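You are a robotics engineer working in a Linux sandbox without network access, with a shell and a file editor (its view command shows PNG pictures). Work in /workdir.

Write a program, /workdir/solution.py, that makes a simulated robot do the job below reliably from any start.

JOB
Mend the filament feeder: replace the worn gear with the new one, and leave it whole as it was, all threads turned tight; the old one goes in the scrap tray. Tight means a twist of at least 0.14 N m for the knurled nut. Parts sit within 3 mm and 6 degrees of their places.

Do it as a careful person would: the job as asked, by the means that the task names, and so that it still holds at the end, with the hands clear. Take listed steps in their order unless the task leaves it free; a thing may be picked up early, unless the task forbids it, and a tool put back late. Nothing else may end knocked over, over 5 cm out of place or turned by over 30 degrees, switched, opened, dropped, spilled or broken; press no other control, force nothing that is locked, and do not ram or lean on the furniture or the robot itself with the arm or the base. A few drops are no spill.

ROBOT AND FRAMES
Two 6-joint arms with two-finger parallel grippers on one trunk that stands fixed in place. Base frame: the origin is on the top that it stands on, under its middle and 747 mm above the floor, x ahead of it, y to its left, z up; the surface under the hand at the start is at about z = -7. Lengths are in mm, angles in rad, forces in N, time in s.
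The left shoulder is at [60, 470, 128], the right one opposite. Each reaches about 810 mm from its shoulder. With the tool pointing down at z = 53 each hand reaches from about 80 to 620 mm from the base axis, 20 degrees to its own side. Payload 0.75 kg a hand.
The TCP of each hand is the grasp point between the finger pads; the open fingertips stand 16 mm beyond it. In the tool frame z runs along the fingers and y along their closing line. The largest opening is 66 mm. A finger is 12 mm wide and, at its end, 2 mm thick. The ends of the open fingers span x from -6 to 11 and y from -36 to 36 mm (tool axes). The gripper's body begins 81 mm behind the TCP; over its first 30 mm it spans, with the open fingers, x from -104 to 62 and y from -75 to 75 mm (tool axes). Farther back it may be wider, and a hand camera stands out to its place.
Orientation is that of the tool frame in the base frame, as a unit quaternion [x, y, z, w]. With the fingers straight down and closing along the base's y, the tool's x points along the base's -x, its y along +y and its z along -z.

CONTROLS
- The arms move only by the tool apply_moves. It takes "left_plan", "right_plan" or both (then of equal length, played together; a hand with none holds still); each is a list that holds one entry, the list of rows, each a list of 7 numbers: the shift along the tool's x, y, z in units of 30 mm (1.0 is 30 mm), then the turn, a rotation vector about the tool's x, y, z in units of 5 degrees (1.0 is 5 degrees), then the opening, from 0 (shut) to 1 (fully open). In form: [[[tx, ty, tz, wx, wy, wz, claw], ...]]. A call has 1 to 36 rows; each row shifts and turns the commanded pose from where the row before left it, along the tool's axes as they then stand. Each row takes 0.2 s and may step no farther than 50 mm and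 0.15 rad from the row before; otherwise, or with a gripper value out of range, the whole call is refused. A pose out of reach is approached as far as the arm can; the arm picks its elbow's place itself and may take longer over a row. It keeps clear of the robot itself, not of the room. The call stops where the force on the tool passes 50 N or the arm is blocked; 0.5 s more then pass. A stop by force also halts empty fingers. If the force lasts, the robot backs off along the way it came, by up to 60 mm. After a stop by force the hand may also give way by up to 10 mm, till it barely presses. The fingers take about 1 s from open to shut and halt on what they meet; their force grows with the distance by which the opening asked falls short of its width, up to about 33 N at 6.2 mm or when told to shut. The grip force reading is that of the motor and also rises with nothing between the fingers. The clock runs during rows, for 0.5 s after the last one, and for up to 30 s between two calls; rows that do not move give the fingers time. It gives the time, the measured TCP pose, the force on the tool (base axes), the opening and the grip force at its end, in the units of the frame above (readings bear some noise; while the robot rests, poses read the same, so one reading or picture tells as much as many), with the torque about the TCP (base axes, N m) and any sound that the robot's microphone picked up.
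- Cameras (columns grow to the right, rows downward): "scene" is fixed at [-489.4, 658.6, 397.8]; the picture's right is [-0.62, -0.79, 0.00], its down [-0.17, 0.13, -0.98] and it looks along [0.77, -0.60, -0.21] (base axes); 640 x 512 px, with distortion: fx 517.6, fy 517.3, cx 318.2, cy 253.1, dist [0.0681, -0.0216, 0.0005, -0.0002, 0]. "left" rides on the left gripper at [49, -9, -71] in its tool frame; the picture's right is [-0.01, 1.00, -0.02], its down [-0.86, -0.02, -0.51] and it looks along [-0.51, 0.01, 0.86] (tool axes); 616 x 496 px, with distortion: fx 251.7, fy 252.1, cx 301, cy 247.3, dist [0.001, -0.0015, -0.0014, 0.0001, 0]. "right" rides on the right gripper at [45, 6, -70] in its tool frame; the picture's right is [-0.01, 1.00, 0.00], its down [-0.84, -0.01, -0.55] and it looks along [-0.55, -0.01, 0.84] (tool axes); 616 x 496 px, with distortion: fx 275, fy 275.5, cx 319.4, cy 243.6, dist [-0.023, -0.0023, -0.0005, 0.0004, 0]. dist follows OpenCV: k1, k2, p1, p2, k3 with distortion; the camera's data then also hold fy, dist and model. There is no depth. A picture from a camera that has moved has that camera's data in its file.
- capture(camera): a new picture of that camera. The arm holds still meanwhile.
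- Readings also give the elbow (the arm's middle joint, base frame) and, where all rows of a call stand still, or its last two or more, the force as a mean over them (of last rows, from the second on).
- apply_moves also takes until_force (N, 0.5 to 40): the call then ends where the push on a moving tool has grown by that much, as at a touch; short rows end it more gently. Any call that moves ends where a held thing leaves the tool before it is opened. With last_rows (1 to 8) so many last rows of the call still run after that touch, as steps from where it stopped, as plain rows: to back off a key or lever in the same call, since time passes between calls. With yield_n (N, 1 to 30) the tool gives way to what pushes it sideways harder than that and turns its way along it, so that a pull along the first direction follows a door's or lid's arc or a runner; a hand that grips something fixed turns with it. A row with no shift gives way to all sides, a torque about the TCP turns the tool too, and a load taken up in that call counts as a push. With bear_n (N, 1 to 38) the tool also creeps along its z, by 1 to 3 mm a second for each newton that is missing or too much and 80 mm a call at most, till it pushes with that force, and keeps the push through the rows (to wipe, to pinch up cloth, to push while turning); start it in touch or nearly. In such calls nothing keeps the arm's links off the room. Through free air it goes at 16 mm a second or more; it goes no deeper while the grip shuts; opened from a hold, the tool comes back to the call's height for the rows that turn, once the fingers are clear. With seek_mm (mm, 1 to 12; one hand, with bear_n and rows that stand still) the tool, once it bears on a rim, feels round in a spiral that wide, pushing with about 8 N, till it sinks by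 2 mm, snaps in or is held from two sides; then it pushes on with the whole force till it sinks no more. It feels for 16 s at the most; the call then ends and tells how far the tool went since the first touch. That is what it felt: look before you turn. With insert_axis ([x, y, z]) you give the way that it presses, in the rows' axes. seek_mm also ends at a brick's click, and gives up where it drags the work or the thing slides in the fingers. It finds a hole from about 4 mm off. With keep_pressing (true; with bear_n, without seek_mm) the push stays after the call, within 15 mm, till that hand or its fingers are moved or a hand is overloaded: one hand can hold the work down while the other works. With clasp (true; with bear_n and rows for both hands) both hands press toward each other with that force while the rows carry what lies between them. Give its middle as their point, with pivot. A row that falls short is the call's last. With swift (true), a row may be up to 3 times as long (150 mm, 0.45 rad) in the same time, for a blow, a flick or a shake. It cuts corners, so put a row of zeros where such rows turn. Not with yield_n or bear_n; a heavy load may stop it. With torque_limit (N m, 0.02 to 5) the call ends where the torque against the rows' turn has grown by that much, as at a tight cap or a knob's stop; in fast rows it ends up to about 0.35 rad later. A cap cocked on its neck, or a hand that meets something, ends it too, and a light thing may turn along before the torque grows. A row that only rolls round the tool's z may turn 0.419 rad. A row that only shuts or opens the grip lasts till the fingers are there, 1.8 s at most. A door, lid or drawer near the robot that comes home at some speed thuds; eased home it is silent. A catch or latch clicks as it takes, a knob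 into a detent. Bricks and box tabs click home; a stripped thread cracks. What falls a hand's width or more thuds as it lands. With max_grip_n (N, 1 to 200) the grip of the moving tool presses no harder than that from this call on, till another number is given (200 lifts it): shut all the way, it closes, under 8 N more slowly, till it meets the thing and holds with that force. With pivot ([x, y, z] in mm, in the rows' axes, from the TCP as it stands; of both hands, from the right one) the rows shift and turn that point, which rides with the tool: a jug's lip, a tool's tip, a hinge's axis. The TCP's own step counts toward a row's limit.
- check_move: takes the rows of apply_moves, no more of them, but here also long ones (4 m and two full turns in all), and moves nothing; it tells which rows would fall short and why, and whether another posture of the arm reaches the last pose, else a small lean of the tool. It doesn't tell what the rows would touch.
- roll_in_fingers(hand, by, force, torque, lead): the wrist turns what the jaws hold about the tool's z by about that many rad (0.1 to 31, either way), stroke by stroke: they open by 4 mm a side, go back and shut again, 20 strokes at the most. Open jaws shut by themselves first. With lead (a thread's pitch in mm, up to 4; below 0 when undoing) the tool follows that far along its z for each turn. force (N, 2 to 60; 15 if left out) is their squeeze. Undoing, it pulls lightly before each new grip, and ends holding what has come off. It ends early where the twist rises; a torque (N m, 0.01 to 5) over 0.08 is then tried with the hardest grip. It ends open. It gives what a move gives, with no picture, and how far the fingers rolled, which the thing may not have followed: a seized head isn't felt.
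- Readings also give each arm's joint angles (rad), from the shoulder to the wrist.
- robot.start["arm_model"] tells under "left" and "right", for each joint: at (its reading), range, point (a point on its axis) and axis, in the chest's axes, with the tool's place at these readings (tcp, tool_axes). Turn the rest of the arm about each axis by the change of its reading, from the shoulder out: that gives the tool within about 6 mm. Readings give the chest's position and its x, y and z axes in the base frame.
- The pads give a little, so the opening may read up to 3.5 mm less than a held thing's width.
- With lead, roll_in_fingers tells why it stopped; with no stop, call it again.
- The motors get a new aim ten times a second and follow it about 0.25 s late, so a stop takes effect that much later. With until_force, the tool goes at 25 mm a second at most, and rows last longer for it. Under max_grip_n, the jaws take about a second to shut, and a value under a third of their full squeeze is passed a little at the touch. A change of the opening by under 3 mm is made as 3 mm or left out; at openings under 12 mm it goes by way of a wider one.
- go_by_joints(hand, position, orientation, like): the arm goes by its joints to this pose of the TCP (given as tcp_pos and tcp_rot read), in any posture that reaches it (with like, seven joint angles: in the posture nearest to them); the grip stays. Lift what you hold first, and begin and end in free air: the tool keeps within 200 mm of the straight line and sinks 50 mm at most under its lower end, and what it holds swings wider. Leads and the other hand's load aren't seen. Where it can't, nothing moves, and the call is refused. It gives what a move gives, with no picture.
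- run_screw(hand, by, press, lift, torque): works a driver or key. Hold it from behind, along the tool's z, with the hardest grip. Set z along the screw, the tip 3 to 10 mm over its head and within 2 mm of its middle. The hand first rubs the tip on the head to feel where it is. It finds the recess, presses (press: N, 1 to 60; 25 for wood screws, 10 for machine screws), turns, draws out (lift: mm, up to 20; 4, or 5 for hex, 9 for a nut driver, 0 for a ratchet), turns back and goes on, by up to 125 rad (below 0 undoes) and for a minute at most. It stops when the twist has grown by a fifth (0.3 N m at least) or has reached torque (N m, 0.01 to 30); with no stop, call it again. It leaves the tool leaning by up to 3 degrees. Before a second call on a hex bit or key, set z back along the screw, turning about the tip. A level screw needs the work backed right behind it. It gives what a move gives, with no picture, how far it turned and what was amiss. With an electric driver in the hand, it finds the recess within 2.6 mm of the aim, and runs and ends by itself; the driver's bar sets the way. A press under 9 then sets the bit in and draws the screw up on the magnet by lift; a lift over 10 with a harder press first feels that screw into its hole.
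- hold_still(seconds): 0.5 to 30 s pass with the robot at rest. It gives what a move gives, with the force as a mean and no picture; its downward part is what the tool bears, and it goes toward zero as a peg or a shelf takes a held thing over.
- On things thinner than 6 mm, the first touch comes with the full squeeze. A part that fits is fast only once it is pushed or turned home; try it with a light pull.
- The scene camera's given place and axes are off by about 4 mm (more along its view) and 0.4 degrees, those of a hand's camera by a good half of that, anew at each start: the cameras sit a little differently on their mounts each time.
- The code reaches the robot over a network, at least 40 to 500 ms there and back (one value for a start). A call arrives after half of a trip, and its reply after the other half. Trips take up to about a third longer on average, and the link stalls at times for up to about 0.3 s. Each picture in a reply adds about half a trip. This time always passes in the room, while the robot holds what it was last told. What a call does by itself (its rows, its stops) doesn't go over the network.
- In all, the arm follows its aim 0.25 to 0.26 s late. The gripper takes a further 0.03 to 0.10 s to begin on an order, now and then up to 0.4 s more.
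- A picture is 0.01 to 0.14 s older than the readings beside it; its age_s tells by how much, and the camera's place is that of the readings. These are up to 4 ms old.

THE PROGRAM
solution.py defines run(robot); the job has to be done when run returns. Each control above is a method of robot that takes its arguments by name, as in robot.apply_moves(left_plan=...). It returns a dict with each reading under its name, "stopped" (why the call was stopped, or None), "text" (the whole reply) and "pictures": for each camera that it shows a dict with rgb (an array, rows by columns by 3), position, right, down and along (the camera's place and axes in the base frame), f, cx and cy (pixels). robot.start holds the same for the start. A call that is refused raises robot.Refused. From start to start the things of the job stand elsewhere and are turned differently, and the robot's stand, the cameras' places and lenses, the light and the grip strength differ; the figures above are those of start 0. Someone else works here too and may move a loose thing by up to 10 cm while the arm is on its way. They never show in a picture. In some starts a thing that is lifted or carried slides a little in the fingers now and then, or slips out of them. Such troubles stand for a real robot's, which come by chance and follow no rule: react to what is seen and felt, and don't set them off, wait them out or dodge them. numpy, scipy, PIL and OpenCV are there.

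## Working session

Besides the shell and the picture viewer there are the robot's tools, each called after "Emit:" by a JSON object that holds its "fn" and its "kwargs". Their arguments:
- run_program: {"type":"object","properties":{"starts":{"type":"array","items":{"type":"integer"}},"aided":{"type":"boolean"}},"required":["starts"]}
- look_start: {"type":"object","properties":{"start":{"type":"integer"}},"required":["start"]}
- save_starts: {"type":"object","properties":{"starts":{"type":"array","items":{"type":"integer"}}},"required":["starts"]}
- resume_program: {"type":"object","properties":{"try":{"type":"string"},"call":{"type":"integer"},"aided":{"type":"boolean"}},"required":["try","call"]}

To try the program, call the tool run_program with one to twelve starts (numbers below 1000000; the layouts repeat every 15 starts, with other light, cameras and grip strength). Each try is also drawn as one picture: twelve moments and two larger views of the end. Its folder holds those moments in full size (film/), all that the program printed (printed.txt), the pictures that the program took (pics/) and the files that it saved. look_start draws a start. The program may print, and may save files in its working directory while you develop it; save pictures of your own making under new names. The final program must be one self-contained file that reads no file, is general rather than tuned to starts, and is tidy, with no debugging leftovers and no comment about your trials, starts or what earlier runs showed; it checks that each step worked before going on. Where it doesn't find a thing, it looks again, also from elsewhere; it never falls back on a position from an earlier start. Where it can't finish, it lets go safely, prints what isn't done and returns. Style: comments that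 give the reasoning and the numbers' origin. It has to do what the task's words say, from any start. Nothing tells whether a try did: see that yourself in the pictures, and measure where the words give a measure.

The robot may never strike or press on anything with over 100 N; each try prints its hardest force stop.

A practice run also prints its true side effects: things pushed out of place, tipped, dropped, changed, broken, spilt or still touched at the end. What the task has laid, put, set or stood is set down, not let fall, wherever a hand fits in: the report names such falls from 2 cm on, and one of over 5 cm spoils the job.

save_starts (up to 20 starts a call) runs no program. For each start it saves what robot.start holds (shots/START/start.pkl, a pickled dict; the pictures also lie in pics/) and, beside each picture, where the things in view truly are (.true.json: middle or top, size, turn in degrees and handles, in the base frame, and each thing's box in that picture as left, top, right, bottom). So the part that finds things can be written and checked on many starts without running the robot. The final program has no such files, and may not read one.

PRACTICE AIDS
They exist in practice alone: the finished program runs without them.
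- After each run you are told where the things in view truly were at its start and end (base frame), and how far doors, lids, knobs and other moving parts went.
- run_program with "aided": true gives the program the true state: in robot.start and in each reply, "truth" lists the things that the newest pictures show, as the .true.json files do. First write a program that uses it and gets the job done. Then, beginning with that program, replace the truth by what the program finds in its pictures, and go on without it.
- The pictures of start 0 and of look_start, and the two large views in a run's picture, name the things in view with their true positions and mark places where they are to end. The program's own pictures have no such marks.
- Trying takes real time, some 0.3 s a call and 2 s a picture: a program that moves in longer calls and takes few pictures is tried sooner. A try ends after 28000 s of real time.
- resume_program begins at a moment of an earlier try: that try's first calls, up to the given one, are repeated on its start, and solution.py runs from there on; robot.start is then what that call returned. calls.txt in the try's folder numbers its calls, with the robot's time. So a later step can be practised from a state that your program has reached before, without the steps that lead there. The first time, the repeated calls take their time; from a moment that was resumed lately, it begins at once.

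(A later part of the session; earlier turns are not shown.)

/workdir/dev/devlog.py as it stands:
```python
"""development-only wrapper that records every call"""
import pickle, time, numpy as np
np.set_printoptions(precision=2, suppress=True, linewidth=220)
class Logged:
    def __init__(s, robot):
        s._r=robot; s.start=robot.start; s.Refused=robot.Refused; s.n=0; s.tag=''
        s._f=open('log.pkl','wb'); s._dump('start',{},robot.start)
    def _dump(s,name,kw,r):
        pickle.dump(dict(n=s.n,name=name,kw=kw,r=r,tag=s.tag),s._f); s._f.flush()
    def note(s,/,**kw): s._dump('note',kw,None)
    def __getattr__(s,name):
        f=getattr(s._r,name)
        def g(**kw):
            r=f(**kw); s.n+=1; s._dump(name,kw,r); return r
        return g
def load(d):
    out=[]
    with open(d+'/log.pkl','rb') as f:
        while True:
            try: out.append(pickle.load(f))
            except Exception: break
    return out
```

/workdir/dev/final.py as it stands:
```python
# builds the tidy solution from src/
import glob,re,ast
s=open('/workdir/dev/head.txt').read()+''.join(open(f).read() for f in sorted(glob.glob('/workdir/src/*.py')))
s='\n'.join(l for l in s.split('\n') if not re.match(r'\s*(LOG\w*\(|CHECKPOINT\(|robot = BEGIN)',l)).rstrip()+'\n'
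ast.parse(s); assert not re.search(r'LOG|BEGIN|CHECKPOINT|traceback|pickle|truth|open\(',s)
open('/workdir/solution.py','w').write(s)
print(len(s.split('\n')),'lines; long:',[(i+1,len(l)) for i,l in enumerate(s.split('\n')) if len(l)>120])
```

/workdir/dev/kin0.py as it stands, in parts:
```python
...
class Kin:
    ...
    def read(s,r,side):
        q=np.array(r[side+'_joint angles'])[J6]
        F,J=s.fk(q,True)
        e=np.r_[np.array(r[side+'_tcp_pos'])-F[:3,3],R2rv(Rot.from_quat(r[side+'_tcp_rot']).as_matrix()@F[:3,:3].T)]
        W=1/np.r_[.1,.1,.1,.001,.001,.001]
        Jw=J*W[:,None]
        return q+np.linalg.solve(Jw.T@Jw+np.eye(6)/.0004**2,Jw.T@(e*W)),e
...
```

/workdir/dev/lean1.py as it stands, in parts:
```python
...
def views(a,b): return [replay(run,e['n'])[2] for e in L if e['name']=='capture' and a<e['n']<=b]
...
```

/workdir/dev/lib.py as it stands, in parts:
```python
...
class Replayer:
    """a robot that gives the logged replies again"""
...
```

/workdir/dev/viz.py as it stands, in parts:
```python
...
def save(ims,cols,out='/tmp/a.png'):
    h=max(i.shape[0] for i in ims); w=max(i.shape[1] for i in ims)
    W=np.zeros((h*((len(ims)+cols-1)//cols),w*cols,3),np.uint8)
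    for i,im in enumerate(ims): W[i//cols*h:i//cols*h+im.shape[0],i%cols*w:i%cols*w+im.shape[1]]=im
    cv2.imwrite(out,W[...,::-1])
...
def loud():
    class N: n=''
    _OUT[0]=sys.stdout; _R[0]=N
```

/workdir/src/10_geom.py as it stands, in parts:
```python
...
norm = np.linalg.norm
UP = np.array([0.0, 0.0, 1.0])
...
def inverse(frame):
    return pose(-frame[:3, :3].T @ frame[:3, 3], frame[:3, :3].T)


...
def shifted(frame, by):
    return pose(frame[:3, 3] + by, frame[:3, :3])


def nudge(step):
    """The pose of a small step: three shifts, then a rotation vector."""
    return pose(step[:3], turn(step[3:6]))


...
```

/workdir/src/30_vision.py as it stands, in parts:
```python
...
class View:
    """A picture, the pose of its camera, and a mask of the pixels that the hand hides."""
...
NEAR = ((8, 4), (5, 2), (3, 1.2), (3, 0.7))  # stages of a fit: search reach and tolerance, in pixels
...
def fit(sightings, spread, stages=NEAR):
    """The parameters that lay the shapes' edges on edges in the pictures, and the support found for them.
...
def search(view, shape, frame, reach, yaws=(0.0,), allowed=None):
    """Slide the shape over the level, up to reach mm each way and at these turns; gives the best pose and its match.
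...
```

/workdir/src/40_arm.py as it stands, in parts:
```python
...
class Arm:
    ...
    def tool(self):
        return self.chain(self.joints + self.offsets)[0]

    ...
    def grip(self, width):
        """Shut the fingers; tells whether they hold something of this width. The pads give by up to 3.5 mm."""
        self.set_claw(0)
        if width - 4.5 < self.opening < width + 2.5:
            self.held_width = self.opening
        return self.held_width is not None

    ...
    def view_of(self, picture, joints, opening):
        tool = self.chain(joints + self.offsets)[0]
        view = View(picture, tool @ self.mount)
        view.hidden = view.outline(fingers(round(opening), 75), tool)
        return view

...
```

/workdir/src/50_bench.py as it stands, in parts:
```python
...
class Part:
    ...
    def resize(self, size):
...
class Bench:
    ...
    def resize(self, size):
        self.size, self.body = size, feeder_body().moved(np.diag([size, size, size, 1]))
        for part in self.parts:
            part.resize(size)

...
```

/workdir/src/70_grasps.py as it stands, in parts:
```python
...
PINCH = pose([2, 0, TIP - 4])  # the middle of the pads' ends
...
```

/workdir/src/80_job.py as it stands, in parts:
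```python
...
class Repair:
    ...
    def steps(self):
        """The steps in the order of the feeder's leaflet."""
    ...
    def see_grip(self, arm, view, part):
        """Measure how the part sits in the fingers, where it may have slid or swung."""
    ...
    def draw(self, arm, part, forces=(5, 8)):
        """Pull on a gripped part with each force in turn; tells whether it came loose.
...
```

```bash
cd /workdir && tail -20 runs/056_start215/out.txt; diff <(cut -d' ' -f1,4 runs/056_start215/calls.txt) <(head -101 runs/055_start215/calls.txt| cut -d' ' -f1,4 ) | head -20; paste <(sed -n 60,101p runs/056_start215/calls.txt) <(sed -n 60,101p runs/055_start215/calls.txt); python - <<'E'
import sys; sys.path.insert(0,'dev')
from devlog import *
L=load('runs/056_start215')
for e in L[-12:]:
    r=e['r']
    print(e['n'],e['name'],len(e['kw'].get('right_plan',[[]])[0]),e['kw'].get('until_force'),r.get('right_tcp_pos'),r.get('right_ft_force'),r.get('right_opening'),(r.get('stopped') or '')[:70])
E
```

```text
68     pull 11 [-0.58 -0.99  0.8 ] [ -1.3  -4.  -16.4]
68   draw knob 0.8 [ -1.3  -4.  -16.4] 
70   hold 6.46 (38.0, 0, 97) [ 1.26  0.32  2.1  -0.84 -0.63  2.12] 5.77
71   swung [ 0.91 -0.57  2.54 -1.29 -0.79  2.39] [ 0.91 -0.58  2.53 -1.29 -0.8   2.39] None
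76     bear 5 [-1.41  1.91  7.32] [ 1.2 -0.4  8.1]
77     bear 10 [-1.52  1.87  7.25] [ 0.2 -6.3 11. ]
78     bear 15 [-1.64  1.57  7.19] [ 2.4 -0.6 16.1]
78   holding [36.67 -2.18 96.08] [ 2.4 -0.6 16.1]
79     pull 13 [ 0.53 -0.68 -0.14] [  0.3   1.8 -12.8]
80     ! right  {'heard': 'pop'}
80     pull 16 [0.77 0.02 6.35] [-0.4 -6.3 -6.2]
81     pull 17 [ 1.67  4.91 18.34] [-0.4  1.5 -4.2]
81   draw knob 18.34 [-0.4  1.5 -4.2] pop
82   refit 0.59 [120.98 -97.29  -4.68] 63.22
82   along -0.25 [-0.4  1.5 -4.2]
87   swung [ 0.26 -0.33  1.67 -0.03  1.84  0.31] [ 0.25 -0.33  1.65 -0.02  1.85  0.3 ] None
94   in hand knob 0.01 0.63 [ 0.4  -0.13  3.15 -0.04  0.06  0.01] [ 2.23 -0.12 20.34]
97   set down -0.19 [-0.5 -0.7  0.4]
101   locate knob 8 0.67 [ 266.29 -133.69   -5.86] [-0.07 -0.03 -0.44]
101 CHECKPOINT 2
71c71
< 71 go_by_joints
---
> 71 apply_moves
73c73
< 73 apply_moves
---
> 73 go_by_joints
82,83c82,83
< 82 capture
< 83 apply_moves
---
> 82 apply_moves
> 83 capture
87,88c87,88
< 87 go_by_joints
< 88 apply_moves
---
> 87 apply_moves
> 88 go_by_joints
60 150.6 s capture	60 151.5 s capture
61 154.1 s apply_moves	61 154.8 s apply_moves
62 154.4 s capture	62 155.1 s capture
63 156.7 s apply_moves	63 157.0 s apply_moves
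64 158.1 s apply_moves	64 159.0 s apply_moves
65 159.7 s apply_moves	65 161.0 s apply_moves
66 161.3 s apply_moves	66 162.4 s apply_moves
67 162.9 s apply_moves	67 164.0 s apply_moves
68 164.5 s apply_moves	68 165.6 s apply_moves
69 165.5 s apply_moves	69 167.2 s apply_moves
70 167.5 s apply_moves	70 168.8 s apply_moves
71 173.0 s go_by_joints	71 169.8 s apply_moves
72 177.0 s apply_moves	72 171.8 s apply_moves
73 181.0 s apply_moves	73 177.2 s go_by_joints
74 183.4 s apply_moves	74 181.2 s apply_moves
75 185.4 s apply_moves	75 185.2 s apply_moves
76 187.0 s apply_moves	76 187.6 s apply_moves
77 188.6 s apply_moves	77 189.6 s apply_moves
78 190.2 s apply_moves	78 191.2 s apply_moves
79 191.8 s apply_moves	79 192.8 s apply_moves
80 193.4 s apply_moves	80 194.4 s apply_moves
81 195.0 s apply_moves	81 196.0 s apply_moves
82 195.3 s capture	82 197.6 s apply_moves
83 197.2 s apply_moves	83 197.9 s capture
84 198.6 s apply_moves	84 199.8 s apply_moves
85 203.0 s apply_moves	85 201.2 s apply_moves
86 205.2 s apply_moves	86 205.6 s apply_moves
87 209.2 s go_by_joints	87 207.8 s apply_moves
88 210.6 s apply_moves	88 211.8 s go_by_joints
89 212.0 s apply_moves	89 213.2 s apply_moves
90 213.2 s apply_moves	90 214.5 s apply_moves
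91 219.4 s apply_moves	91 215.7 s apply_moves
92 223.8 s apply_moves	92 222.2 s apply_moves
93 226.6 s apply_moves	93 226.5 s apply_moves
94 226.9 s capture	94 229.3 s apply_moves
95 228.8 s apply_moves	95 229.6 s capture
96 231.1 s apply_moves	96 231.4 s apply_moves
97 232.6 s apply_moves	97 233.1 s apply_moves
98 233.6 s apply_moves	98 236.3 s apply_moves
99 235.0 s apply_moves	99 237.9 s apply_moves
100 236.8 s apply_moves	100 242.2 s apply_moves
101 237.1 s capture	101 245.1 s apply_moves
90 apply_moves 2 None [112.1, -77.9, 143.2] [1.0, 1.3, -4.3] 25.9 
91 apply_moves 27 None [261.6, -119.6, 147.8] [-2.7, -4.9, -0.8] 25.9 
92 apply_moves 17 12.0 [265.2, -116.9, 63.4] [0.4, 0.7, 1.9] 25.9 
93 apply_moves 10 9.0 [265.8, -117.0, 44.2] [1.1, 1.0, 2.1] 25.9 
94 capture 0 None None None None 
95 apply_moves 4 10.0 [266.3, -117.0, 27.3] [0.5, -0.5, 2.1] 25.9 
96 apply_moves 10 7.0 [265.9, -117.8, 21.3] [-1.1, -3.6, -0.6] 25.9 stopped in row 7 (right hand): the force on the tool changed by as muc
97 apply_moves 6 7.0 [267.4, -116.3, 21.3] [-0.5, -0.7, 0.4] 25.9 stopped in row 3 (right hand): the force on the tool changed by as muc
98 apply_moves 1 None [267.5, -116.2, 21.3] [0.1, 1.1, 0.0] 25.9 
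99 apply_moves 2 None [267.5, -116.2, 21.3] [0.4, 0.6, 0.4] 43.9 
100 apply_moves 5 None [266.7, -117.0, 41.7] [-0.4, -0.1, -4.3] 43.9 
101 capture 0 None None None None 
```

```bash
cd /workdir && cat > solution.py <<'E'
def run(robot):
    print([l for l in robot.start["text"].split("\n") if not l.startswith(("left","chest"))])
    print(robot.start["stopped"])
    r=robot.capture(camera="right")
    print([(t.get('name'),t.get('middle')) for t in r.get("truth",[])] if isinstance(r.get("truth"),list) else r.get("truth"))
E
```

```text
(no output)
```

Emit:
{"fn": "resume_program", "kwargs": {"try": "055_start215", "call": 96, "aided": true}}

```text
start 215: the program ran to its end; ended at 232 s after 1 calls; force stops 0; side effects: ex knob is still touched; picture: runs/057_start215/film.png
truly, at the start (base frame, mm): feeder body middle [124.0, -91.0, 46.0], turned 64.0 degrees; idler bearing middle [116.0, -107.0, 58.0], turned 64.0 degrees; new gear middle [11.0, -158.0, 12.0], turned 90.0 degrees; feeder cover middle [124.0, -91.0, 77.0], turned 64.0 degrees; knurled nut middle [107.0, -124.0, 88.0], turned 173.0 degrees; knurled nut middle [140.0, -57.0, 87.0], turned 64.0 degrees; feed knob middle [125.0, -89.0, 91.0], turned 64.0 degrees; worn gear middle [125.0, -89.0, 61.0], turned 64.0 degrees; scrap tray top [231.0, 27.0, 3.0], turned 49.0 degrees; toy crab middle [326.0, 383.0, 11.0], turned 172.0 degrees; clicker case middle [417.0, 273.0, 9.0], turned 109.0 degrees
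truly, at the end (base frame, mm): feeder body middle [124.0, -91.0, 46.0], turned 64.0 degrees; idler bearing middle [116.0, -107.0, 58.0], turned 64.0 degrees; new gear middle [11.0, -158.0, 12.0], turned 90.0 degrees; feeder cover middle [124.0, -91.0, 77.0], turned 64.0 degrees; knurled nut middle [108.0, -124.0, 88.0], turned 173.0 degrees; knurled nut middle [141.0, -57.0, 87.0], turned 64.0 degrees; feed knob middle [275.0, -114.0, 6.0], turned -92.0 degrees; worn gear middle [125.0, -89.0, 61.0], turned 64.0 degrees; scrap tray middle [231.0, 27.0, 9.0], turned 49.0 degrees; toy crab middle [326.0, 383.0, 11.0], turned 172.0 degrees; parts tray middle [-68.0, -170.0, 3.0], turned 56.0 degrees; clicker case middle [417.0, 273.0, 9.0], turned 109.0 degrees
['time: 231.4', 'right_tcp_pos: [270.5, -105.2, 26.5]', 'right_tcp_rot: [-0.505, 0.862, 0.04, 0.009]', 'right_ft_force: [0.0, 1.0, 7.3]', 'right_wrist_torque: [-0.24, 0.07, 0.05]', 'right_opening: 25.9', 'right_grasp_force: 33.0', 'right_joint angles: [1.018, 0.351, 0.0, 1.798, 0.077, 0.942, -0.086]', 'right_elbow: [143.0, -334.9, 388.9]', "right joints allow a turn about the tool's z of: [3.142, -2.967]"]
None
[('feeder body', None), ('idler bearing', None), ('new gear', None), ('feeder cover', None), ('knurled nut', None), ('knurled nut', None), ('feed knob', None), ('worn gear', None), ('scrap tray', None), ('scrap tray', None), ('toy crab', None), ('parts tray', None), ('clicker case', None)]
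```

Emit:
{"fn": "resume_program", "kwargs": {"try": "055_start215", "call": 97, "aided": true}}

```text
start 215: the program ran to its end; ended at 234 s after 1 calls; force stops 0; side effects: ex knob is still touched; picture: runs/058_start215/film.png
truly, at the start (base frame, mm): feeder body middle [124.0, -91.0, 46.0], turned 64.0 degrees; idler bearing middle [116.0, -107.0, 58.0], turned 64.0 degrees; new gear middle [11.0, -158.0, 12.0], turned 90.0 degrees; feeder cover middle [124.0, -91.0, 77.0], turned 64.0 degrees; knurled nut middle [107.0, -124.0, 88.0], turned 173.0 degrees; knurled nut middle [140.0, -57.0, 87.0], turned 64.0 degrees; feed knob middle [125.0, -89.0, 91.0], turned 64.0 degrees; worn gear middle [125.0, -89.0, 61.0], turned 64.0 degrees; scrap tray top [231.0, 27.0, 3.0], turned 49.0 degrees; toy crab middle [326.0, 383.0, 11.0], turned 172.0 degrees; clicker case middle [417.0, 273.0, 9.0], turned 109.0 degrees
truly, at the end (base frame, mm): feeder body middle [124.0, -91.0, 46.0], turned 64.0 degrees; idler bearing middle [116.0, -107.0, 58.0], turned 64.0 degrees; new gear middle [11.0, -158.0, 12.0], turned 90.0 degrees; feeder cover middle [124.0, -91.0, 77.0], turned 64.0 degrees; knurled nut middle [108.0, -124.0, 88.0], turned 173.0 degrees; knurled nut middle [141.0, -57.0, 87.0], turned 64.0 degrees; feed knob middle [276.0, -113.0, 6.0], turned -92.0 degrees; worn gear middle [125.0, -89.0, 61.0], turned 64.0 degrees; scrap tray middle [231.0, 27.0, 9.0], turned 49.0 degrees; toy crab middle [326.0, 383.0, 11.0], turned 172.0 degrees; parts tray middle [-68.0, -170.0, 3.0], turned 56.0 degrees; clicker case middle [417.0, 273.0, 9.0], turned 109.0 degrees
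['time: 233.1', 'right_tcp_pos: [271.5, -104.2, 26.6]', 'right_tcp_rot: [-0.505, 0.862, 0.04, 0.013]', 'right_ft_force: [1.0, 1.8, 5.3]', 'right_wrist_torque: [-0.24, 0.07, 0.03]', 'right_opening: 25.9', 'right_grasp_force: 33.0', 'right_joint angles: [1.019, 0.351, 0.0, 1.798, 0.073, 0.935, -0.082]', 'right_elbow: [143.0, -334.9, 388.9]', "right joints allow a turn about the tool's z of: [3.142, -2.967]", "stopped in row 5 (right hand): the force on the tool changed by as much as was asked; the commanded pose now lies on the row's line, as far along as the tool got"]
stopped in row 5 (right hand): the force on the tool changed by as much as was asked; the commanded pose now lies on the row's line, as far along as the tool got
[('feeder body', None), ('idler bearing', None), ('new gear', None), ('feeder cover', None), ('knurled nut', None), ('knurled nut', None), ('feed knob', None), ('worn gear', None), ('scrap tray', None), ('toy crab', None), ('parts tray', None), ('clicker case', None)]
```

Emit:
{"fn": "resume_program", "kwargs": {"try": "055_start215", "call": 113, "aided": true}}

```text
start 215: the program ran to its end; ended at 267 s after 1 calls; force stops 0; side effects: none; picture: runs/059_start215/film.png
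truly, at the start (base frame, mm): feeder body middle [124.0, -91.0, 46.0], turned 64.0 degrees; idler bearing middle [116.0, -107.0, 58.0], turned 64.0 degrees; new gear middle [11.0, -158.0, 12.0], turned 90.0 degrees; feeder cover middle [124.0, -91.0, 77.0], turned 64.0 degrees; knurled nut middle [107.0, -124.0, 88.0], turned 173.0 degrees; knurled nut middle [140.0, -57.0, 87.0], turned 64.0 degrees; feed knob middle [125.0, -89.0, 91.0], turned 64.0 degrees; worn gear middle [125.0, -89.0, 61.0], turned 64.0 degrees; scrap tray top [231.0, 27.0, 3.0], turned 49.0 degrees; toy crab middle [326.0, 383.0, 11.0], turned 172.0 degrees; clicker case middle [417.0, 273.0, 9.0], turned 109.0 degrees
truly, at the end (base frame, mm): feeder body middle [124.0, -91.0, 46.0], turned 64.0 degrees; idler bearing middle [116.0, -107.0, 58.0], turned 64.0 degrees; new gear middle [11.0, -158.0, 12.0], turned 90.0 degrees; feeder cover middle [124.0, -91.0, 77.0], turned 64.0 degrees; knurled nut middle [108.0, -124.0, 88.0], turned 173.0 degrees; knurled nut middle [141.0, -57.0, 87.0], turned 64.0 degrees; feed knob middle [259.0, -165.0, 6.0], turned -95.0 degrees; worn gear middle [125.0, -89.0, 61.0], turned 64.0 degrees; scrap tray top [231.0, 27.0, 3.0], turned 49.0 degrees; scrap tray middle [231.0, 27.0, 9.0], turned 49.0 degrees; toy crab middle [326.0, 383.0, 11.0], turned 172.0 degrees; parts tray middle [-68.0, -170.0, 3.0], turned 56.0 degrees; clicker case middle [417.0, 273.0, 9.0], turned 109.0 degrees
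['time: 266.1', 'right_tcp_pos: [215.7, -191.1, 137.8]', 'right_tcp_rot: [-0.513, 0.857, 0.039, 0.0]', 'right_ft_force: [0.9, 0.0, -2.2]', 'right_mean force: [0.66, 1.07, -2.45]', 'right_wrist_torque: [0.15, -0.07, -0.03]', 'right_opening: 34.9', 'right_grasp_force: 0.0', 'right_joint angles: [1.018, -0.105, 0.0, 2.002, 0.075, 1.211, -0.086]', 'right_elbow: [74.9, -445.9, 433.0]', "right joints allow a turn about the tool's z of: [3.142, -2.967]"]
None
[('feeder body', None), ('idler bearing', None), ('new gear', None), ('feeder cover', None), ('knurled nut', None), ('knurled nut', None), ('feed knob', None), ('worn gear', None), ('scrap tray', None), ('toy crab', None), ('parts tray', None), ('clicker case', None)]
```

```bash
cd /workdir && python dev/final.py && cmp solution.py dev/final_v1.py && sed -n 428,500p solution.py; sed -n '/def see_grip/,/def draw/p' src/80_job.py; cat dev/lib.py | head -30; cat runs/055_start215/pics/121_right.json; ls runs/056_start215; grep -h "set down" runs/0[45]*/out.txt | awk '{print int($4+100.5)-100}' | sort -n | uniq -c
```

```text
1983 lines; long: []
Kind = collections.namedtuple("Kind", [
    "shape",
    "seat",   # its height in the feeder
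    "peg",    # the top of what it slides over
    "proud",  # how far above its seat it rests until it is screwed or pressed home
    "hold",   # the fingertips' height above its underside: off the idler (gear) or the cover (nut, knob)
    "waist",  # the height at which it is pinched to be stood up again
    "tilts",  # the tilts, in degrees, at which it can come to rest; a gear or cover is the same either way up
])
GEAR = Kind(Shape(drum(10.35, 0, 20.2), drum(4.2, 19, 20.2), drum(4.2, 0, 1)),
            seat=54, peg=SHAFT_TOP, proud=0, hold=10.5, waist=11, tilts=(0, 90))
COVER = Kind(Shape(box(94, 36, 0, 8), drum(7, 7, 8, x=SHAFT), drum(2.8, 7, 8, x=STUD), drum(2.8, 7, 8, x=-STUD)),
             seat=76, peg=STUD_TOP, proud=0, hold=1.5, waist=4, tilts=(0, 15, 35, 55))  # it may lean on the feeder
NUT = Kind(Shape(drum(7, 0, 4), drum(10.9, 4, 13), drum(2.7, 12, 13), drum(2.7, 0, 1)),
           seat=84, peg=STUD_TOP, proud=4.2, hold=4, waist=9, tilts=(0, 45, 90, 180))
KNOB = Kind(Shape(drum(13.75, 0, 14), drum(4.2, 0, 1)),
            seat=87, peg=SHAFT_TOP, proud=1.5, hold=2, waist=9, tilts=(0, 90, 180))


# ---------------------------------------------------------------------------
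# An arm: its kinematics, and moves that allow for the friction in its joints.
# ---------------------------------------------------------------------------

class Trouble(Exception):
    """A step that did not work and that its own retries could not put right."""


class Slip(Exception):
    """What the fingers held has left them."""


JOINTS = [0, 1, 3, 4, 5, 6]  # the third of the seven readings belongs to no joint
# A joint stays put until its aim leads it by about this much (half the measured width of its hysteresis loop).
PLAY = np.array([1.5, 11.5, 5.0, 2.0, 2.0, 1.0]) / 1000
SAG = np.array([0, 5, -2, 0, 5, 0]) / 1000  # where the joints come to rest, beyond their command
# The joints' torque in N mm for each rad of lead, measured by pressing on the table.
STIFFNESS = np.array([100, 310, 305, 55, 107, 10]) * 1000
HAND = 200.0  # from the wrist to the TCP
REACH = 588.0  # from the shoulder to the wrist; the arm is straight, and hard to steer, at 606
STRAIGHT = 0.2  # the elbow's angle then
MAX_ROWS = 36
LOST = 10.0  # the doubt about the aim after a stop: (5 mrad)^2, in units of what one move tells, (1.5 mrad)^2
TIPS = pose([0, 0, TIP])


class Arm:
    def __init__(self, robot, side):
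        self.robot, self.side = robot, side
        model, chest = robot.start["arm_model"][side], np.array(robot.start["chest position"])
        self.zero = np.array(model["at"])[JOINTS]
        self.limits = np.array(model["range"])[JOINTS]
        self.pivots = np.array(model["point"])[JOINTS] + chest
        self.axes = np.array(model["axis"])[JOINTS]
        self.axes /= norm(self.axes, axis=1, keepdims=True)
        self.tool_at_zero = pose_from_axes(model["tcp"] + chest, model["tool_axes"])
        self.sense = np.sign(self.axes[0, 2])  # the left arm counts its waist and rolls the other way
        self.shoulder = self.pivots[1]
        self.own = np.sign(self.shoulder[1])  # the sign of y on this arm's side
        self.offsets = np.zeros(6)  # true minus read joint angles, found by calibration
        self.claw, self.held_width, self.heard, self.parked = FULL_OPENING, None, "", False
        self.take_in(robot.start)
        # Rows are steps from the last command. The aim is where that would take the joints if nothing held them.
        self.aim = self.joints.copy()
        self.doubt = np.full(6, LOST)
        self.given_mount = inverse(self.chain(self.joints)[0]) @ camera_pose(robot.start["pictures"][side])
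        self.mount = self.given_mount

    def chain(self, joints):
        """The tool's pose and its Jacobian."""
        frame, axes, pivots = np.eye(4), [], []
        for axis, pivot, angle in zip(self.axes, self.pivots, joints - self.zero):
            axes.append(frame[:3, :3] @ axis)
            pivots.append(apply(frame, pivot))
    def see_grip(self, arm, view, part):
        """Measure how the part sits in the fingers, where it may have slid or swung."""
        pinch = arm.tool @ PINCH
        starts = [arm.tool @ self.grip, search(view, part.shape, arm.tool @ self.grip, 8)[0]]
        best = 0.31
        for start, tilt in itertools.product(starts, (0.01, 0.2)):
            held, spread = inverse(pinch) @ start, [3, 1, 2, 0.01, tilt, 0.02]
            step, support = fit(lambda x: [(view, part.shape, pinch @ nudge(x) @ held)], spread, NEAR * 2)
            if support > best + 0.04:  # a freer fit has to be clearly better
                best, self.grip = support, PINCH @ nudge(step) @ held
                LOG('  in hand', part.name, tilt, support, step * [1, 1, 1, 57, 57, 57], self.grip[:3, 3])

    def draw(self, arm, part, forces=(5, 8)):
import glob as _g, sys, pickle, json, time
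for _f in sorted(_g.glob('/workdir/src/*.py')): exec(compile(open(_f).read(),_f,'exec'))
sys.path.insert(0,'/workdir/dev')
from devlog import *
exec(open('/workdir/dev/viz.py').read())
exec(open('/workdir/dev/hooks.py').read())
class Replayer:
    """a robot that gives the logged replies again"""
    class Refused(Exception): pass
    def __init__(s,run,upto=10**9):
        s.L=[]
        with open(f'/workdir/runs/{run}/log.pkl','rb') as f:
            while True:
                try: e=pickle.load(f)
                except Exception: break
                if e['name']!='note': s.L.append(e)
                if e['n']>=upto: break
        s.start=s.L[0]['r']; s.n=0
    def __getattr__(s,name):
        def g(**kw):
            s.n+=1; assert s.L[s.n]['name']==name,(s.n,name); return s.L[s.n]['r']
        return g
{"position": [242.4, -150.0, 114.9], "right": [-0.8471, 0.5261, 0.0759], "down": [0.4723, 0.6794, 0.5615], "along": [0.2439, 0.5115, -0.824], "f": 285.1, "cx": 298.9, "cy": 236.7, "fy": 284.9, "dist": [-0.0052, 0.0307, 0.0009, -0.0001, 0], "model": "radial", "age_s": 0.051}calls.txt
ck101.pkl
ck55.pkl
film
film.png
log.pkl
out.txt
pics
printed.txt
solution.py
      1 -4
      6 -3
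     17 -2
     37 -1
     65 0
     38 1
     12 2
      1 3
```

```bash
cd /workdir && cat dev/viz.py; cat dev/t_hand.py | head -40; cat dev/t_collect.py | head -40; ls -la runs/053_start78 /tmp/*.pkl 2>/dev/null | head -30; df -h /tmp | tail -1
```

```text
def draw(v,items,crop=None,sc=2,gam=0.7,mask=False,text=None):
    im=(255*(v.rgb/255.)**gam).astype(np.uint8)
    if mask: im[v.hidden]=im[v.hidden]//2+np.array([60,0,0],np.uint8)
    if crop is not None and len(crop)==3:
        u,w=np.clip(v.pixels(np.array(crop[0],float)),[crop[1],crop[2]],v.size-[crop[1],crop[2]]).astype(int); crop=(u-crop[1],w-crop[2],u+crop[1],w+crop[2])
    l,t,r,b=crop or (0,0,im.shape[1],im.shape[0])
    im=cv2.resize(im[t:b,l:r],None,fx=sc,fy=sc,interpolation=cv2.INTER_CUBIC if sc>=1 else cv2.INTER_AREA)
    for (sh,M),col in zip(items,[(0,255,0),(255,0,255),(0,255,255),(255,0,0)]*3):
        for p in Edges(v,sh,M).pixels:
            q=(p-[l,t]+0.5)*sc-0.5
            cv2.circle(im,(int(round(q[0])),int(round(q[1]))),1 if sc>1.2 else 0,col,-1)
    if text: cv2.putText(im,text,(3,14),0,.5,(0,0,0),3); cv2.putText(im,text,(3,14),0,.5,(0,255,255),1)
    return im
def save(ims,cols,out='/tmp/a.png'):
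    h=max(i.shape[0] for i in ims); w=max(i.shape[1] for i in ims)
    W=np.zeros((h*((len(ims)+cols-1)//cols),w*cols,3),np.uint8)
    for i,im in enumerate(ims): W[i//cols*h:i//cols*h+im.shape[0],i%cols*w:i%cols*w+im.shape[1]]=im
    cv2.imwrite(out,W[...,::-1])
class Fake:
    def __init__(s,start): s.start=start
def looks(run):
    L=load(run); out=[]
    for e,n in zip(L,L[1:]):
        if e['name']=='capture' and n['name']=='note' and 'camera' in n['kw']:
            k=n['kw']; v=View(list(e['r']['pictures'].values())[0],k['camera']); v.hidden=v.outline(fingers(round(k['opening']),75),k['tool'])
            v.k=k; v.tag=e['tag']; v.n=e['n']; v.truth=e['r'].get('truth'); out.append(v)
    return out
def sv(n):
    S=pickle.load(open(f'/tmp/sv{n}.pkl','rb')); V=[]
    for d in S['views']: v=View.__new__(View); vars(v).update(d); V.append(v)
    b=Bench(); b.resize(S['s']); b.feeder=S['F']; return b,V,S
def mapim(b,V,extra=()):
    g=np.stack(np.meshgrid(np.arange(-200,520,2.5),np.arange(-440,440,2.5)),-1); c=np.dstack([g,np.full(g.shape[:2],b.table)]); im=np.zeros((*g.shape[:2],3)); best=np.full(g.shape[:2],1e9)
    for v in V:
        p=v.pixels(c); d=norm(g-v.camera[:2,3],axis=2)/v.camera[2,3]**2; m=v.shows(p)&(d<best); im[m]=v.colours(p)[m]; best[m]=d[m]
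    im=(255*(im.clip(0,255)/255)**.8).astype(np.uint8); P=lambda p:np.round((np.array(p)[...,:2]-[-200,-440])/2.5).astype(np.int32)
    if hasattr(b,'room'):
        r=cv2.resize(b.room,None,fx=2,fy=2)
        for t,col in((3,(0,255,0)),(40,(255,255,255))): cv2.drawContours(im,cv2.findContours((r>t).astype(np.uint8),cv2.RETR_LIST,1)[0],-1,col,1)
        for t in(b.scrap_tray,b.parts_tray): cv2.polylines(im,[P(apply(t.frame,level(rectangle(*t.size),0)))],True,(255,0,255),1)
    for p,r in extra: cv2.circle(im,tuple(P(p).tolist()),int(r/2.5),(0,255,255),1)
    return np.ascontiguousarray(im.transpose(1,0,2)[::-1,::-1])
def replay(run,n,log={}):
    """repair state from the last checkpoint before call n (or the first), and the view of capture n"""
    import glob,re
    cks=sorted(int(re.findall(r'ck(\d+)',f)[0]) for f in glob.glob(f'/workdir/runs/{run}/ck*.pkl'))
    rp,_=restore(None,f'{run}/ck{max([c for c in cks if c<=n] or cks[:1])}.pkl')
    if run not in log: log.clear(); log[run]={e['n']:e for e in load('/workdir/runs/'+run) if e['name']!='note'}
    L=log[run]
    while L[n]['name']!='capture': n-=1
    side=L[n]['kw']['camera']; a=[a for a in rp.arms if a.side==side][0]; m=n
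    while side+'_joint angles' not in L[m]['r']: m-=1
    a.take_in(L[m]['r']); v=a.view_of(L[n]['r']['pictures'][side],a.joints,a.opening); v.truth=L[n]['r'].get('truth'); v.n=n
    return rp,a,v
def loud():
    class N: n=''
    _OUT[0]=sys.stdout; _R[0]=N
def run(robot):
    robot=begin(robot); L,R=[Arm(robot,s) for s in('left','right')]
    for a in (L,R): park(a)
    R.move(fingers_down([300,-40,250],np.pi/2,-1.25))
    for yaw,claw in((-1.57,66),(0,66),(0,0),(-1.57,0),(-3.14,0),(-4.2,26)):
        L.claw=claw; L.move(fingers_down([300,130,230],yaw)); L.play([L.row()]*4)
        p=R.shoot(); robot.note(tool=L.tool,camera=R.tool@R.mount)
    for a in (L,R): park(a)
def camera_pose(p): return pose(p['position'],Rotation.from_matrix(np.array([p['right'],p['down'],p['along']]).T).as_matrix())
import sys; sys.path.insert(0,'/workdir/dev')
from devlog import *
def run(robot):
    robot=Logged(robot); sys.stdout=open('out.txt','w',buffering=1)
    tr={t['name']:t for t in robot.start['truth']}
    f=np.array(tr['feeder cover']['centre']); fy=np.radians(tr['feeder cover']['yaw'])
    A={s:Arm(robot,s) for s in ('left','right')}
    def cap(a,tag):
        robot.tag=tag; robot.note(q=a.joints,side=a.side,opening=a.opening); robot.capture(camera=a.side)
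    def mv(a,g,**k):
        ok=a.move(g,**k); print(a.side,ok,g[:3,3],gap(g,a.tool)[:3],a.sag*1000,[ (k,v) for k,v in a.reply.items() if 'hand' in k])
    for s,g in (('left',1),('right',-1)):
        a=A[s]
        mv(a,fingers_down([270,g*190,310],0,0.2)); cap(a,'survey')
        mv(a,fingers_down([170,g*190,310],0,0.5)); cap(a,'survey')
        mv(a,fingers_down([300,g*400,300],0))
    main='right' if f[1]<0 else 'left'
    for s in sorted(A,key=lambda s:s==main):
        a=A[s]; az=a.azimuth(f); g=1 if s=='left' else -1
        views=[(az+g*.3,30,130),(az+g*1.3,0,60),(az+g*2.5,10,60),(az+g*.1,30,50)] if s==main else [(az+g*.2,110,130),(az+g*.7,90,60)]
        for yaw,back,h in views:
            try: mv(a,fingers_down(f+[0,0,h]-back*heading(yaw),yaw)); cap(a,'cal')
            except Trouble as e: print(e)
        if s!=main: mv(a,fingers_down([300,g*400,300],0))
    for o in (40,22):
        a.set_claw(o); print(a.opening); cap(a,'cal')
    rng=np.random.default_rng(0); c=f+[0,0,80]
    for i in range(8):
        g=fingers_down(c+rng.normal(size=3)*(8 if i%2 else 1),yaw); n=robot.n
        if i%2: c=g[:3,3]
        ok=a.settle(g); print('settle',ok,robot.n-n,gap(g,a.tool)[:3])
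-rw-r--r-- 1 agent agent 124065936 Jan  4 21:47 /tmp/c1.pkl
-rw-r--r-- 1 agent agent 293349302 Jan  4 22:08 /tmp/c4.pkl
-rw-r--r-- 1 agent agent    214185 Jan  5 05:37 /tmp/ck0.pkl
-rw-r--r-- 1 agent agent    214075 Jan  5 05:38 /tmp/ck1.pkl
-rw-r--r-- 1 agent agent    214326 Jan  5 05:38 /tmp/ck10.pkl
-rw-r--r-- 1 agent agent    214317 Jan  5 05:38 /tmp/ck11.pkl
-rw-r--r-- 1 agent agent    315926 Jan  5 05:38 /tmp/ck12.pkl
-rw-r--r-- 1 agent agent    214173 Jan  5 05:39 /tmp/ck13.pkl
-rw-r--r-- 1 agent agent    214052 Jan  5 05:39 /tmp/ck14.pkl
-rw-r--r-- 1 agent agent    214321 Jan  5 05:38 /tmp/ck2.pkl
-rw-r--r-- 1 agent agent    214328 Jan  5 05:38 /tmp/ck3.pkl
-rw-r--r-- 1 agent agent    214026 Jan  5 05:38 /tmp/ck4.pkl
-rw-r--r-- 1 agent agent    315790 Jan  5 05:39 /tmp/ck5.pkl
-rw-r--r-- 1 agent agent    214332 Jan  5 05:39 /tmp/ck6.pkl
-rw-r--r-- 1 agent agent    213951 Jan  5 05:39 /tmp/ck7.pkl
-rw-r--r-- 1 agent agent    214300 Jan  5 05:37 /tmp/ck8.pkl
-rw-r--r-- 1 agent agent    214317 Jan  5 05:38 /tmp/ck9.pkl
-rw-r--r-- 1 agent agent    228575 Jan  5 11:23 /tmp/holdcases.pkl
-rw-r--r-- 1 agent agent    134243 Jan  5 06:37 /tmp/kd.pkl
-rw-r--r-- 1 agent agent    909726 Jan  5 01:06 /tmp/play.pkl
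-rw-r--r-- 1 agent agent    816140 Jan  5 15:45 /tmp/starts.pkl
-rw-r--r-- 1 agent agent  78229294 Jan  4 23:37 /tmp/sv15.pkl
-rw-r--r-- 1 agent agent  78229003 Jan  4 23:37 /tmp/sv16.pkl
-rw-r--r-- 1 agent agent  78229313 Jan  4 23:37 /tmp/sv17.pkl
-rw-r--r-- 1 agent agent  78229162 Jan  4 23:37 /tmp/sv19.pkl
-rw-r--r-- 1 agent agent  78229313 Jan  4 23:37 /tmp/sv20.pkl
-rw-r--r-- 1 agent agent  78229313 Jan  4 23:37 /tmp/sv21.pkl
-rw-r--r-- 1 agent agent  78229181 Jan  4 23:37 /tmp/sv22.pkl
-rw-r--r-- 1 agent agent  78229313 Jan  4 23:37 /tmp/sv23.pkl
-rw-r--r-- 1 agent agent  78229152 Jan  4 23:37 /tmp/sv26.pkl
/dev/vda        252G   29G   53G  36% /
```

```bash
cd /workdir && cat > dev/sg1.py <<'E'
exec(open('/workdir/dev/lib.py').read())
from PIL import Image
# prior grip from a replay of the clean run
R=Replayer('056_start215'); rp=Repair(R); old=Repair.see_grip; got={}
class Done(Exception): pass
def hook(self,arm,view,part): got.update(arm=arm,view=view,part=part,grip=self.grip.copy()); raise Done
Repair.see_grip=hook
try:
    for n,s in rp.steps(): s()
except Done: pass
Repair.see_grip=old; loud()
arm,part=got['arm'],got['part']; views=[got['view']]
for n in(107,121,129,137):
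    p=json.load(open(f'runs/055_start215/pics/{n}_right.json')); p['rgb']=np.array(Image.open(f'runs/055_start215/pics/{n}_right.png').convert('RGB'))
    views.append(arm.view_of(p,arm.joints,arm.opening))
ims=[];print(got['grip'][:3,3])
for v in views:
    rp.grip=got['grip'].copy(); rp.see_grip(arm,v,part); print('->',rp.grip[:3,3])
    ims.append(draw(v,[(part.shape,arm.tool@rp.grip)],crop=(arm.tool[:3,3]-12*UP,70,70),sc=3))
save(ims,5)
pickle.dump([dict(tag=f'215/{i}',view={k:x for k,x in vars(v).items() if k not in('edge_maps','image')},tool=arm.tool,grip=got['grip'],name=part.name,size=rp.bench.size,tilt=part.tilt) for i,v in enumerate(views)],open('/tmp/sg_215.pkl','wb'))
E
time python dev/sg1.py
```

```text
[ 1.83  0.   17.18]
   in hand knob 0.01 0.63 [ 0.4  -0.13  3.15 -0.04  0.06  0.01] [ 2.23 -0.12 20.34]
-> [ 2.23 -0.12 20.34]
   in hand knob 0.01 0.7 [-0.6  -0.21  1.28 -0.07  0.37  0.01] [ 1.26 -0.21 18.47]
-> [ 1.26 -0.21 18.47]
   in hand knob 0.01 0.47 [ 1.66  0.34  1.22 -0.07 -0.04  0.04] [ 3.48  0.34 18.4 ]
-> [ 3.48  0.34 18.4 ]
   in hand knob 0.01 0.45 [1.86 0.44 0.51 0.01 0.01 0.04] [ 3.69  0.44 17.7 ]
-> [ 3.69  0.44 17.7 ]
   in hand knob 0.01 0.44 [1.65 0.38 1.22 0.02 0.01 0.03] [ 3.48  0.38 18.41]
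-> [ 3.48  0.38 18.41]
real	0m29.953s
user	0m50.272s
sys	0m1.455s
```

View /tmp/a.png

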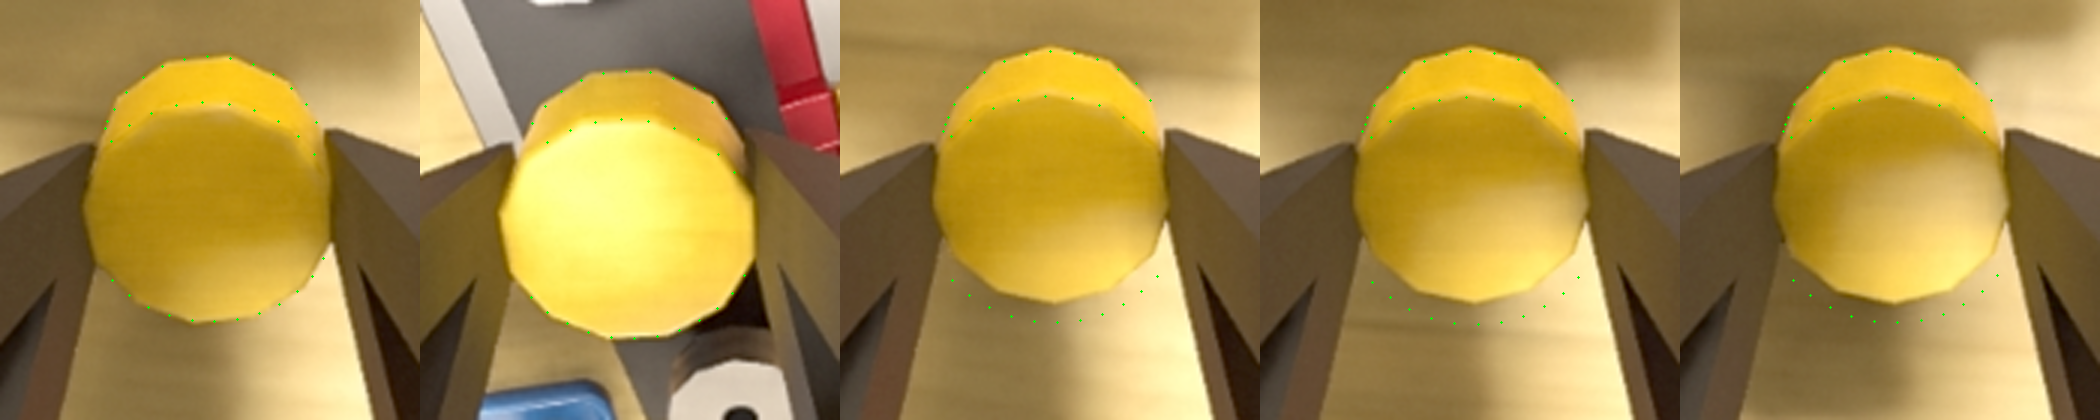

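```bash
cd /workdir && cat > dev/sg2.py <<'E'
exec(open('/workdir/dev/lib.py').read())
cv2.setNumThreads(1)
old=Repair.see_grip
for run_ in sys.argv[1:]:
    out=[]; R=Replayer(run_); rp=Repair(R)
    def hook(self,arm,v,part):
        d=dict(tag=f'{run_}/{R.n}',view={k:x for k,x in vars(v).items() if k not in('edge_maps','image')},tool=arm.tool,grip=self.grip.copy(),name=part.name,size=self.bench.size,tilt=part.tilt)
        old(self,arm,v,part); d['result']=self.grip.copy(); out.append(d)
    Repair.see_grip=hook
    try:
        for n,s in rp.steps(): s()
    except Exception as e: print(run_,'ended',R.n,repr(e)[:80])
    pickle.dump(out,open(f'/tmp/sg_{run_}.pkl','wb')); print(run_,len(out),flush=True)
E
export OMP_NUM_THREADS=1 OPENBLAS_NUM_THREADS=1; time (ls runs | grep ^053_ | xargs -P2 -n1 python dev/sg2.py)
```

```text
053_start70 10
053_start56 10
053_start72 10
053_start71 10
053_start73 10
053_start74 10
053_start75 10
053_start76 10
053_start77 10
053_start78 10
053_start79 10
053_start80 10
real	6m7.082s
user	11m3.582s
sys	0m14.850s
```

```bash
cd /workdir && cat > dev/sg3.py <<'E'
exec(open('/workdir/dev/lib.py').read())
import multiprocessing as mp
cv2.setNumThreads(1)
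def sg(tool,grip,view,part,sunks):
    pinch=tool@PINCH; best=0.31
    starts=[tool@grip]+[search(view,part.shape,shifted(tool@grip,-s*UP),8)[0] for s in sunks]
    for start,tilt in itertools.product(starts,(0.01,0.2)):
        held,spread=inverse(pinch)@start,[3,1,2,0.01,tilt,0.02]
        step,support=fit(lambda x:[(view,part.shape,pinch@nudge(x)@held)],spread,NEAR*2)
        if support>best+0.04: best,grip=support,PINCH@nudge(step)@held
    return grip,best
VAR=[(0,),(0,6),(0,4,8)]
def work(f):
    out=[]
    for d in pickle.load(open(f,'rb')):
        v=View.__new__(View); vars(v).update(d['view']); v.image=cv2.GaussianBlur(v.rgb.astype(np.float32),(0,0),0.6)
        b=Bench(); b.resize(d['size']); part=[p for p in b.parts if p.name==d['name']][0]; part.tilt=d['tilt']
        res={}
        for dz in (0,3,5,7,9):
            g=inverse(d['tool'])@shifted(d['tool']@d['grip'],dz*UP)
            for k in VAR: res[dz,k]=sg(d['tool'],g,v,part,k)
        out.append((d['tag'],d['name'],d['grip'],res))
    return out
with mp.Pool(2) as P: A=sum(P.map(work,sorted(_g.glob('/tmp/sg_*.pkl')),1),[])
pickle.dump(A,open('/tmp/sgres.pkl','wb'))
for tag,name,g0,res in A:
    r=[res[0,k] for k in VAR]
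    if max(norm(x[0][:3,3]-r[0][0][:3,3]) for x in r)>0.01 or abs(r[0][0][2,3]-g0[2,3])>2.5: print(tag,name,g0[:3,3],[(x[0][:3,3].round(1).tolist(),round(x[1],2)) for x in r])
for dz in(3,5,7,9):
    for k in VAR:
        e=np.array([res[dz,k][0][:3,3]-res[0,VAR[2]][0][:3,3] for _,_,_,res in A])
        print(dz,k,'z err median',np.median(e[:,2]).round(2),'>2:',(abs(e[:,2])>2).sum(),'>4:',(abs(e[:,2])>4).sum(),'x>1',(abs(e[:,0])>1).sum(),'of',len(e))
E
export OMP_NUM_THREADS=1 OPENBLAS_NUM_THREADS=1; time python dev/sg3.py
```

```text
053_start56/294 cover [ 1.68  0.   18.29] [([2.0, 0.1, 21.4], np.float64(0.67)), ([2.0, 0.1, 21.4], np.float64(0.67)), ([2.0, 0.1, 21.4], np.float64(0.67))]
053_start71/411 cover [ 2.23  0.   17.04] [([3.0, 0.0, 20.3], np.float64(0.72)), ([3.0, 0.0, 20.3], np.float64(0.72)), ([3.0, 0.0, 20.3], np.float64(0.72))]
053_start79/102 knob [ 2.15  0.   17.69] [([1.6, 0.1, 18.9], np.float64(0.6)), ([1.6, 0.1, 18.9], np.float64(0.6)), ([0.7, 0.5, 20.5], np.float64(0.66))]
215/0 knob [ 1.83  0.   17.18] [([2.2, -0.1, 20.3], np.float64(0.63)), ([2.2, -0.1, 20.3], np.float64(0.63)), ([2.2, -0.1, 20.3], np.float64(0.63))]
215/2 knob [ 1.83  0.   17.18] [([3.5, 0.3, 18.4], np.float64(0.47)), ([1.5, -0.2, 25.6], np.float64(0.65)), ([1.8, -0.1, 25.5], np.float64(0.69))]
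215/3 knob [ 1.83  0.   17.18] [([3.7, 0.4, 17.7], np.float64(0.45)), ([1.7, -0.1, 25.7], np.float64(0.7)), ([1.9, -0.1, 25.5], np.float64(0.69))]
215/4 knob [ 1.83  0.   17.18] [([3.5, 0.4, 18.4], np.float64(0.44)), ([1.7, -0.2, 25.8], np.float64(0.69)), ([1.8, -0.1, 25.5], np.float64(0.67))]
3 (0,) z err median -0.42 >2: 5 >4: 4 x>1 4 of 125
3 (0, 6) z err median -0.41 >2: 0 >4: 0 x>1 0 of 125
3 (0, 4, 8) z err median -0.41 >2: 0 >4: 0 x>1 0 of 125
5 (0,) z err median -0.73 >2: 10 >4: 7 x>1 7 of 125
5 (0, 6) z err median -0.71 >2: 3 >4: 3 x>1 3 of 125
5 (0, 4, 8) z err median -0.69 >2: 0 >4: 0 x>1 0 of 125
7 (0,) z err median -1.79 >2: 60 >4: 48 x>1 39 of 125
7 (0, 6) z err median -0.22 >2: 3 >4: 3 x>1 3 of 125
7 (0, 4, 8) z err median -0.59 >2: 3 >4: 3 x>1 4 of 125
9 (0,) z err median -8.28 >2: 113 >4: 106 x>1 73 of 125
9 (0, 6) z err median -0.48 >2: 6 >4: 5 x>1 9 of 125
9 (0, 4, 8) z err median -0.77 >2: 3 >4: 3 x>1 4 of 125
real	1m35.369s
user	3m1.272s
sys	0m1.229s
```

```bash
cd /workdir && sed -n '/^class Part/,/^class Bench/p;/    def locate/,/    def guess_place/p' src/50_bench.py; sed -n '/def note_slip/,/def deliver/p' src/80_job.py
```

```text
class Part:
    """Its pose is always an upright frame on what it rests on; if it has fallen over, its shape is turned instead."""

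    def __init__(self, name, kind, x):
        self.name, self.kind, self.x = name, kind, x
        self.pose = None  # where it lies; None while it is on the feeder
        self.tilt = 0  # in degrees, with its top toward x

    def resize(self, size):
        shape = self.kind.shape.moved(np.diag([size, size, size, 1]))
        self.seat = pose(size * np.array([self.x, 0, self.kind.seat]))
        self.seated_shape = shape.moved(self.seat)
        self.length, self.width, self.height = np.ptp(shape.corners, axis=0)
        self.travel = size * (self.kind.peg - self.kind.seat)  # from its seat till it is free
        self.rests, self.holds, self.shapes = {}, {}, {}
        for tilt in self.kind.tilts:
            tilted = pose(rotation=turn([0, np.radians(tilt), 0]))
            waist, lowest = apply(tilted, size * self.kind.waist * UP), apply(tilted, shape.corners)[:, 2].min()
            self.rests[tilt] = shifted(tilted, [-waist[0], 0, -lowest])
            self.holds[tilt] = max(waist[2] - lowest - 6.5, 1.5) if tilt else size * self.kind.hold
            self.shapes[tilt] = shape.moved(self.rests[tilt])

    @property
    def shape(self):
        return self.shapes[self.tilt]

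    @property
    def hold(self):
        return self.holds[self.tilt]

    def has_heading(self, tilt):
        return self.kind is COVER or tilt in (45, 90)

    def headings(self, tilt):
        """The turns to try in a search: steps that move the part's ends by about 3 mm, until its outline repeats."""
        return np.arange(0, np.pi * (1 + (0 < tilt < 90)), 6 / self.length) if self.has_heading(tilt) else (0,)

    def leeway(self, tilt):
        """How far it may be turned about its x, y and z from a pose that a search has found."""
        leaning = self.kind is COVER and tilt > 0
        return [0.1 * leaning, 0.1 * leaning, 0.15 * self.has_heading(tilt)]


class Bench:
    def locate(self, view, part, reach):
        """Look for a loose part within reach of where it was; tells whether it is there."""
        view, turns = self.unexplained(view, part), part.has_heading(part.tilt)
        spread = [3, 3, 1.5, *part.leeway(part.tilt)]
        frame, _ = search(view, part.shape, part.pose, reach, np.arange(-4, 5) * 0.05 if turns else (0,))
        frame, support = fit_pose([view], part.shape, frame, spread, NEAR * 2)
        LOG('  locate', part.name, reach, support, frame[:3, 3], frame[:3, 3] - part.pose[:3, 3])
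        if support < 0.42:
            return False
        # The cover fits only one way round, and just its off-centre hole tells which.
        if part.kind is COVER and fit_pose([view], part.shape, frame @ HALF_TURN, spread, NEAR[2:])[1] > support + 0.01:
            return False
        part.pose = frame
        return True

    def guess_place(self, view, part, near, reach, rejected):
    def note_slip(self, part, arm):
        """The first guess is that it fell straight down, be that onto its peg or onto the table."""
        LOG('SLIP', part.name, arm.tool[:3, 3])
        place = (arm.tool @ self.grip)[:2, 3]
        over_peg = norm(place - self.bench.seat_of(part)[:2, 3]) < 25
        part.pose, part.tilt = None if over_peg else upright([*place, self.bench.table]), 0
        arm.set_claw(part.width + 8)  # the fingers may have shut on the peg

    def deliver(self, part, plan, where):
```

```bash
cd /workdir && awk '/    def identify/{p=1;print;next} p&&/^    def |^def |^class /{exit} p' src/50_bench.py
```

```text
    def identify(self, views, part):
        """Tell from close views whether a loose part lies about where it is thought to, and which way up and round.

        Ways are compared by their total of well matched edges, as some differ only in showing a hole or a hub."""
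        views, fits = [self.unexplained(view, part) for view in views], []
        for (tilt, shape), view in itertools.product(part.shapes.items(), views):
            start, _ = search(view, shape, upright(part.pose[:3, 3]), 14, part.headings(tilt))
            turns, middle = part.has_heading(tilt), shape.corners[:, 0].min() + shape.corners[:, 0].max()
            for way in (pose(), upright([middle, 0, 0], np.pi))[:1 + turns]:
                frame, support = fit_pose(views, shape, start @ way, [4, 4, 5, *part.leeway(tilt)], NEAR[:3] * 2)
                if support > 0.5 and frame[2, 2] > np.cos(0.2):  # beyond that, another tilt is nearer
                    votes = sum(Edges(view, shape, frame).votes.sum() for view in views)
                    fits.append(((support - 0.4) * votes, tilt, frame))
        if fits:
            _, part.tilt, part.pose = max(fits, key=lambda found: found[0])
        LOG('  identify', part.name, part.tilt, part.pose[:3, 3], np.degrees(yaw_of(part.pose)), sorted({(round(f[0]), f[1]) for f in fits})[::-1][:4])
        return bool(fits)
```

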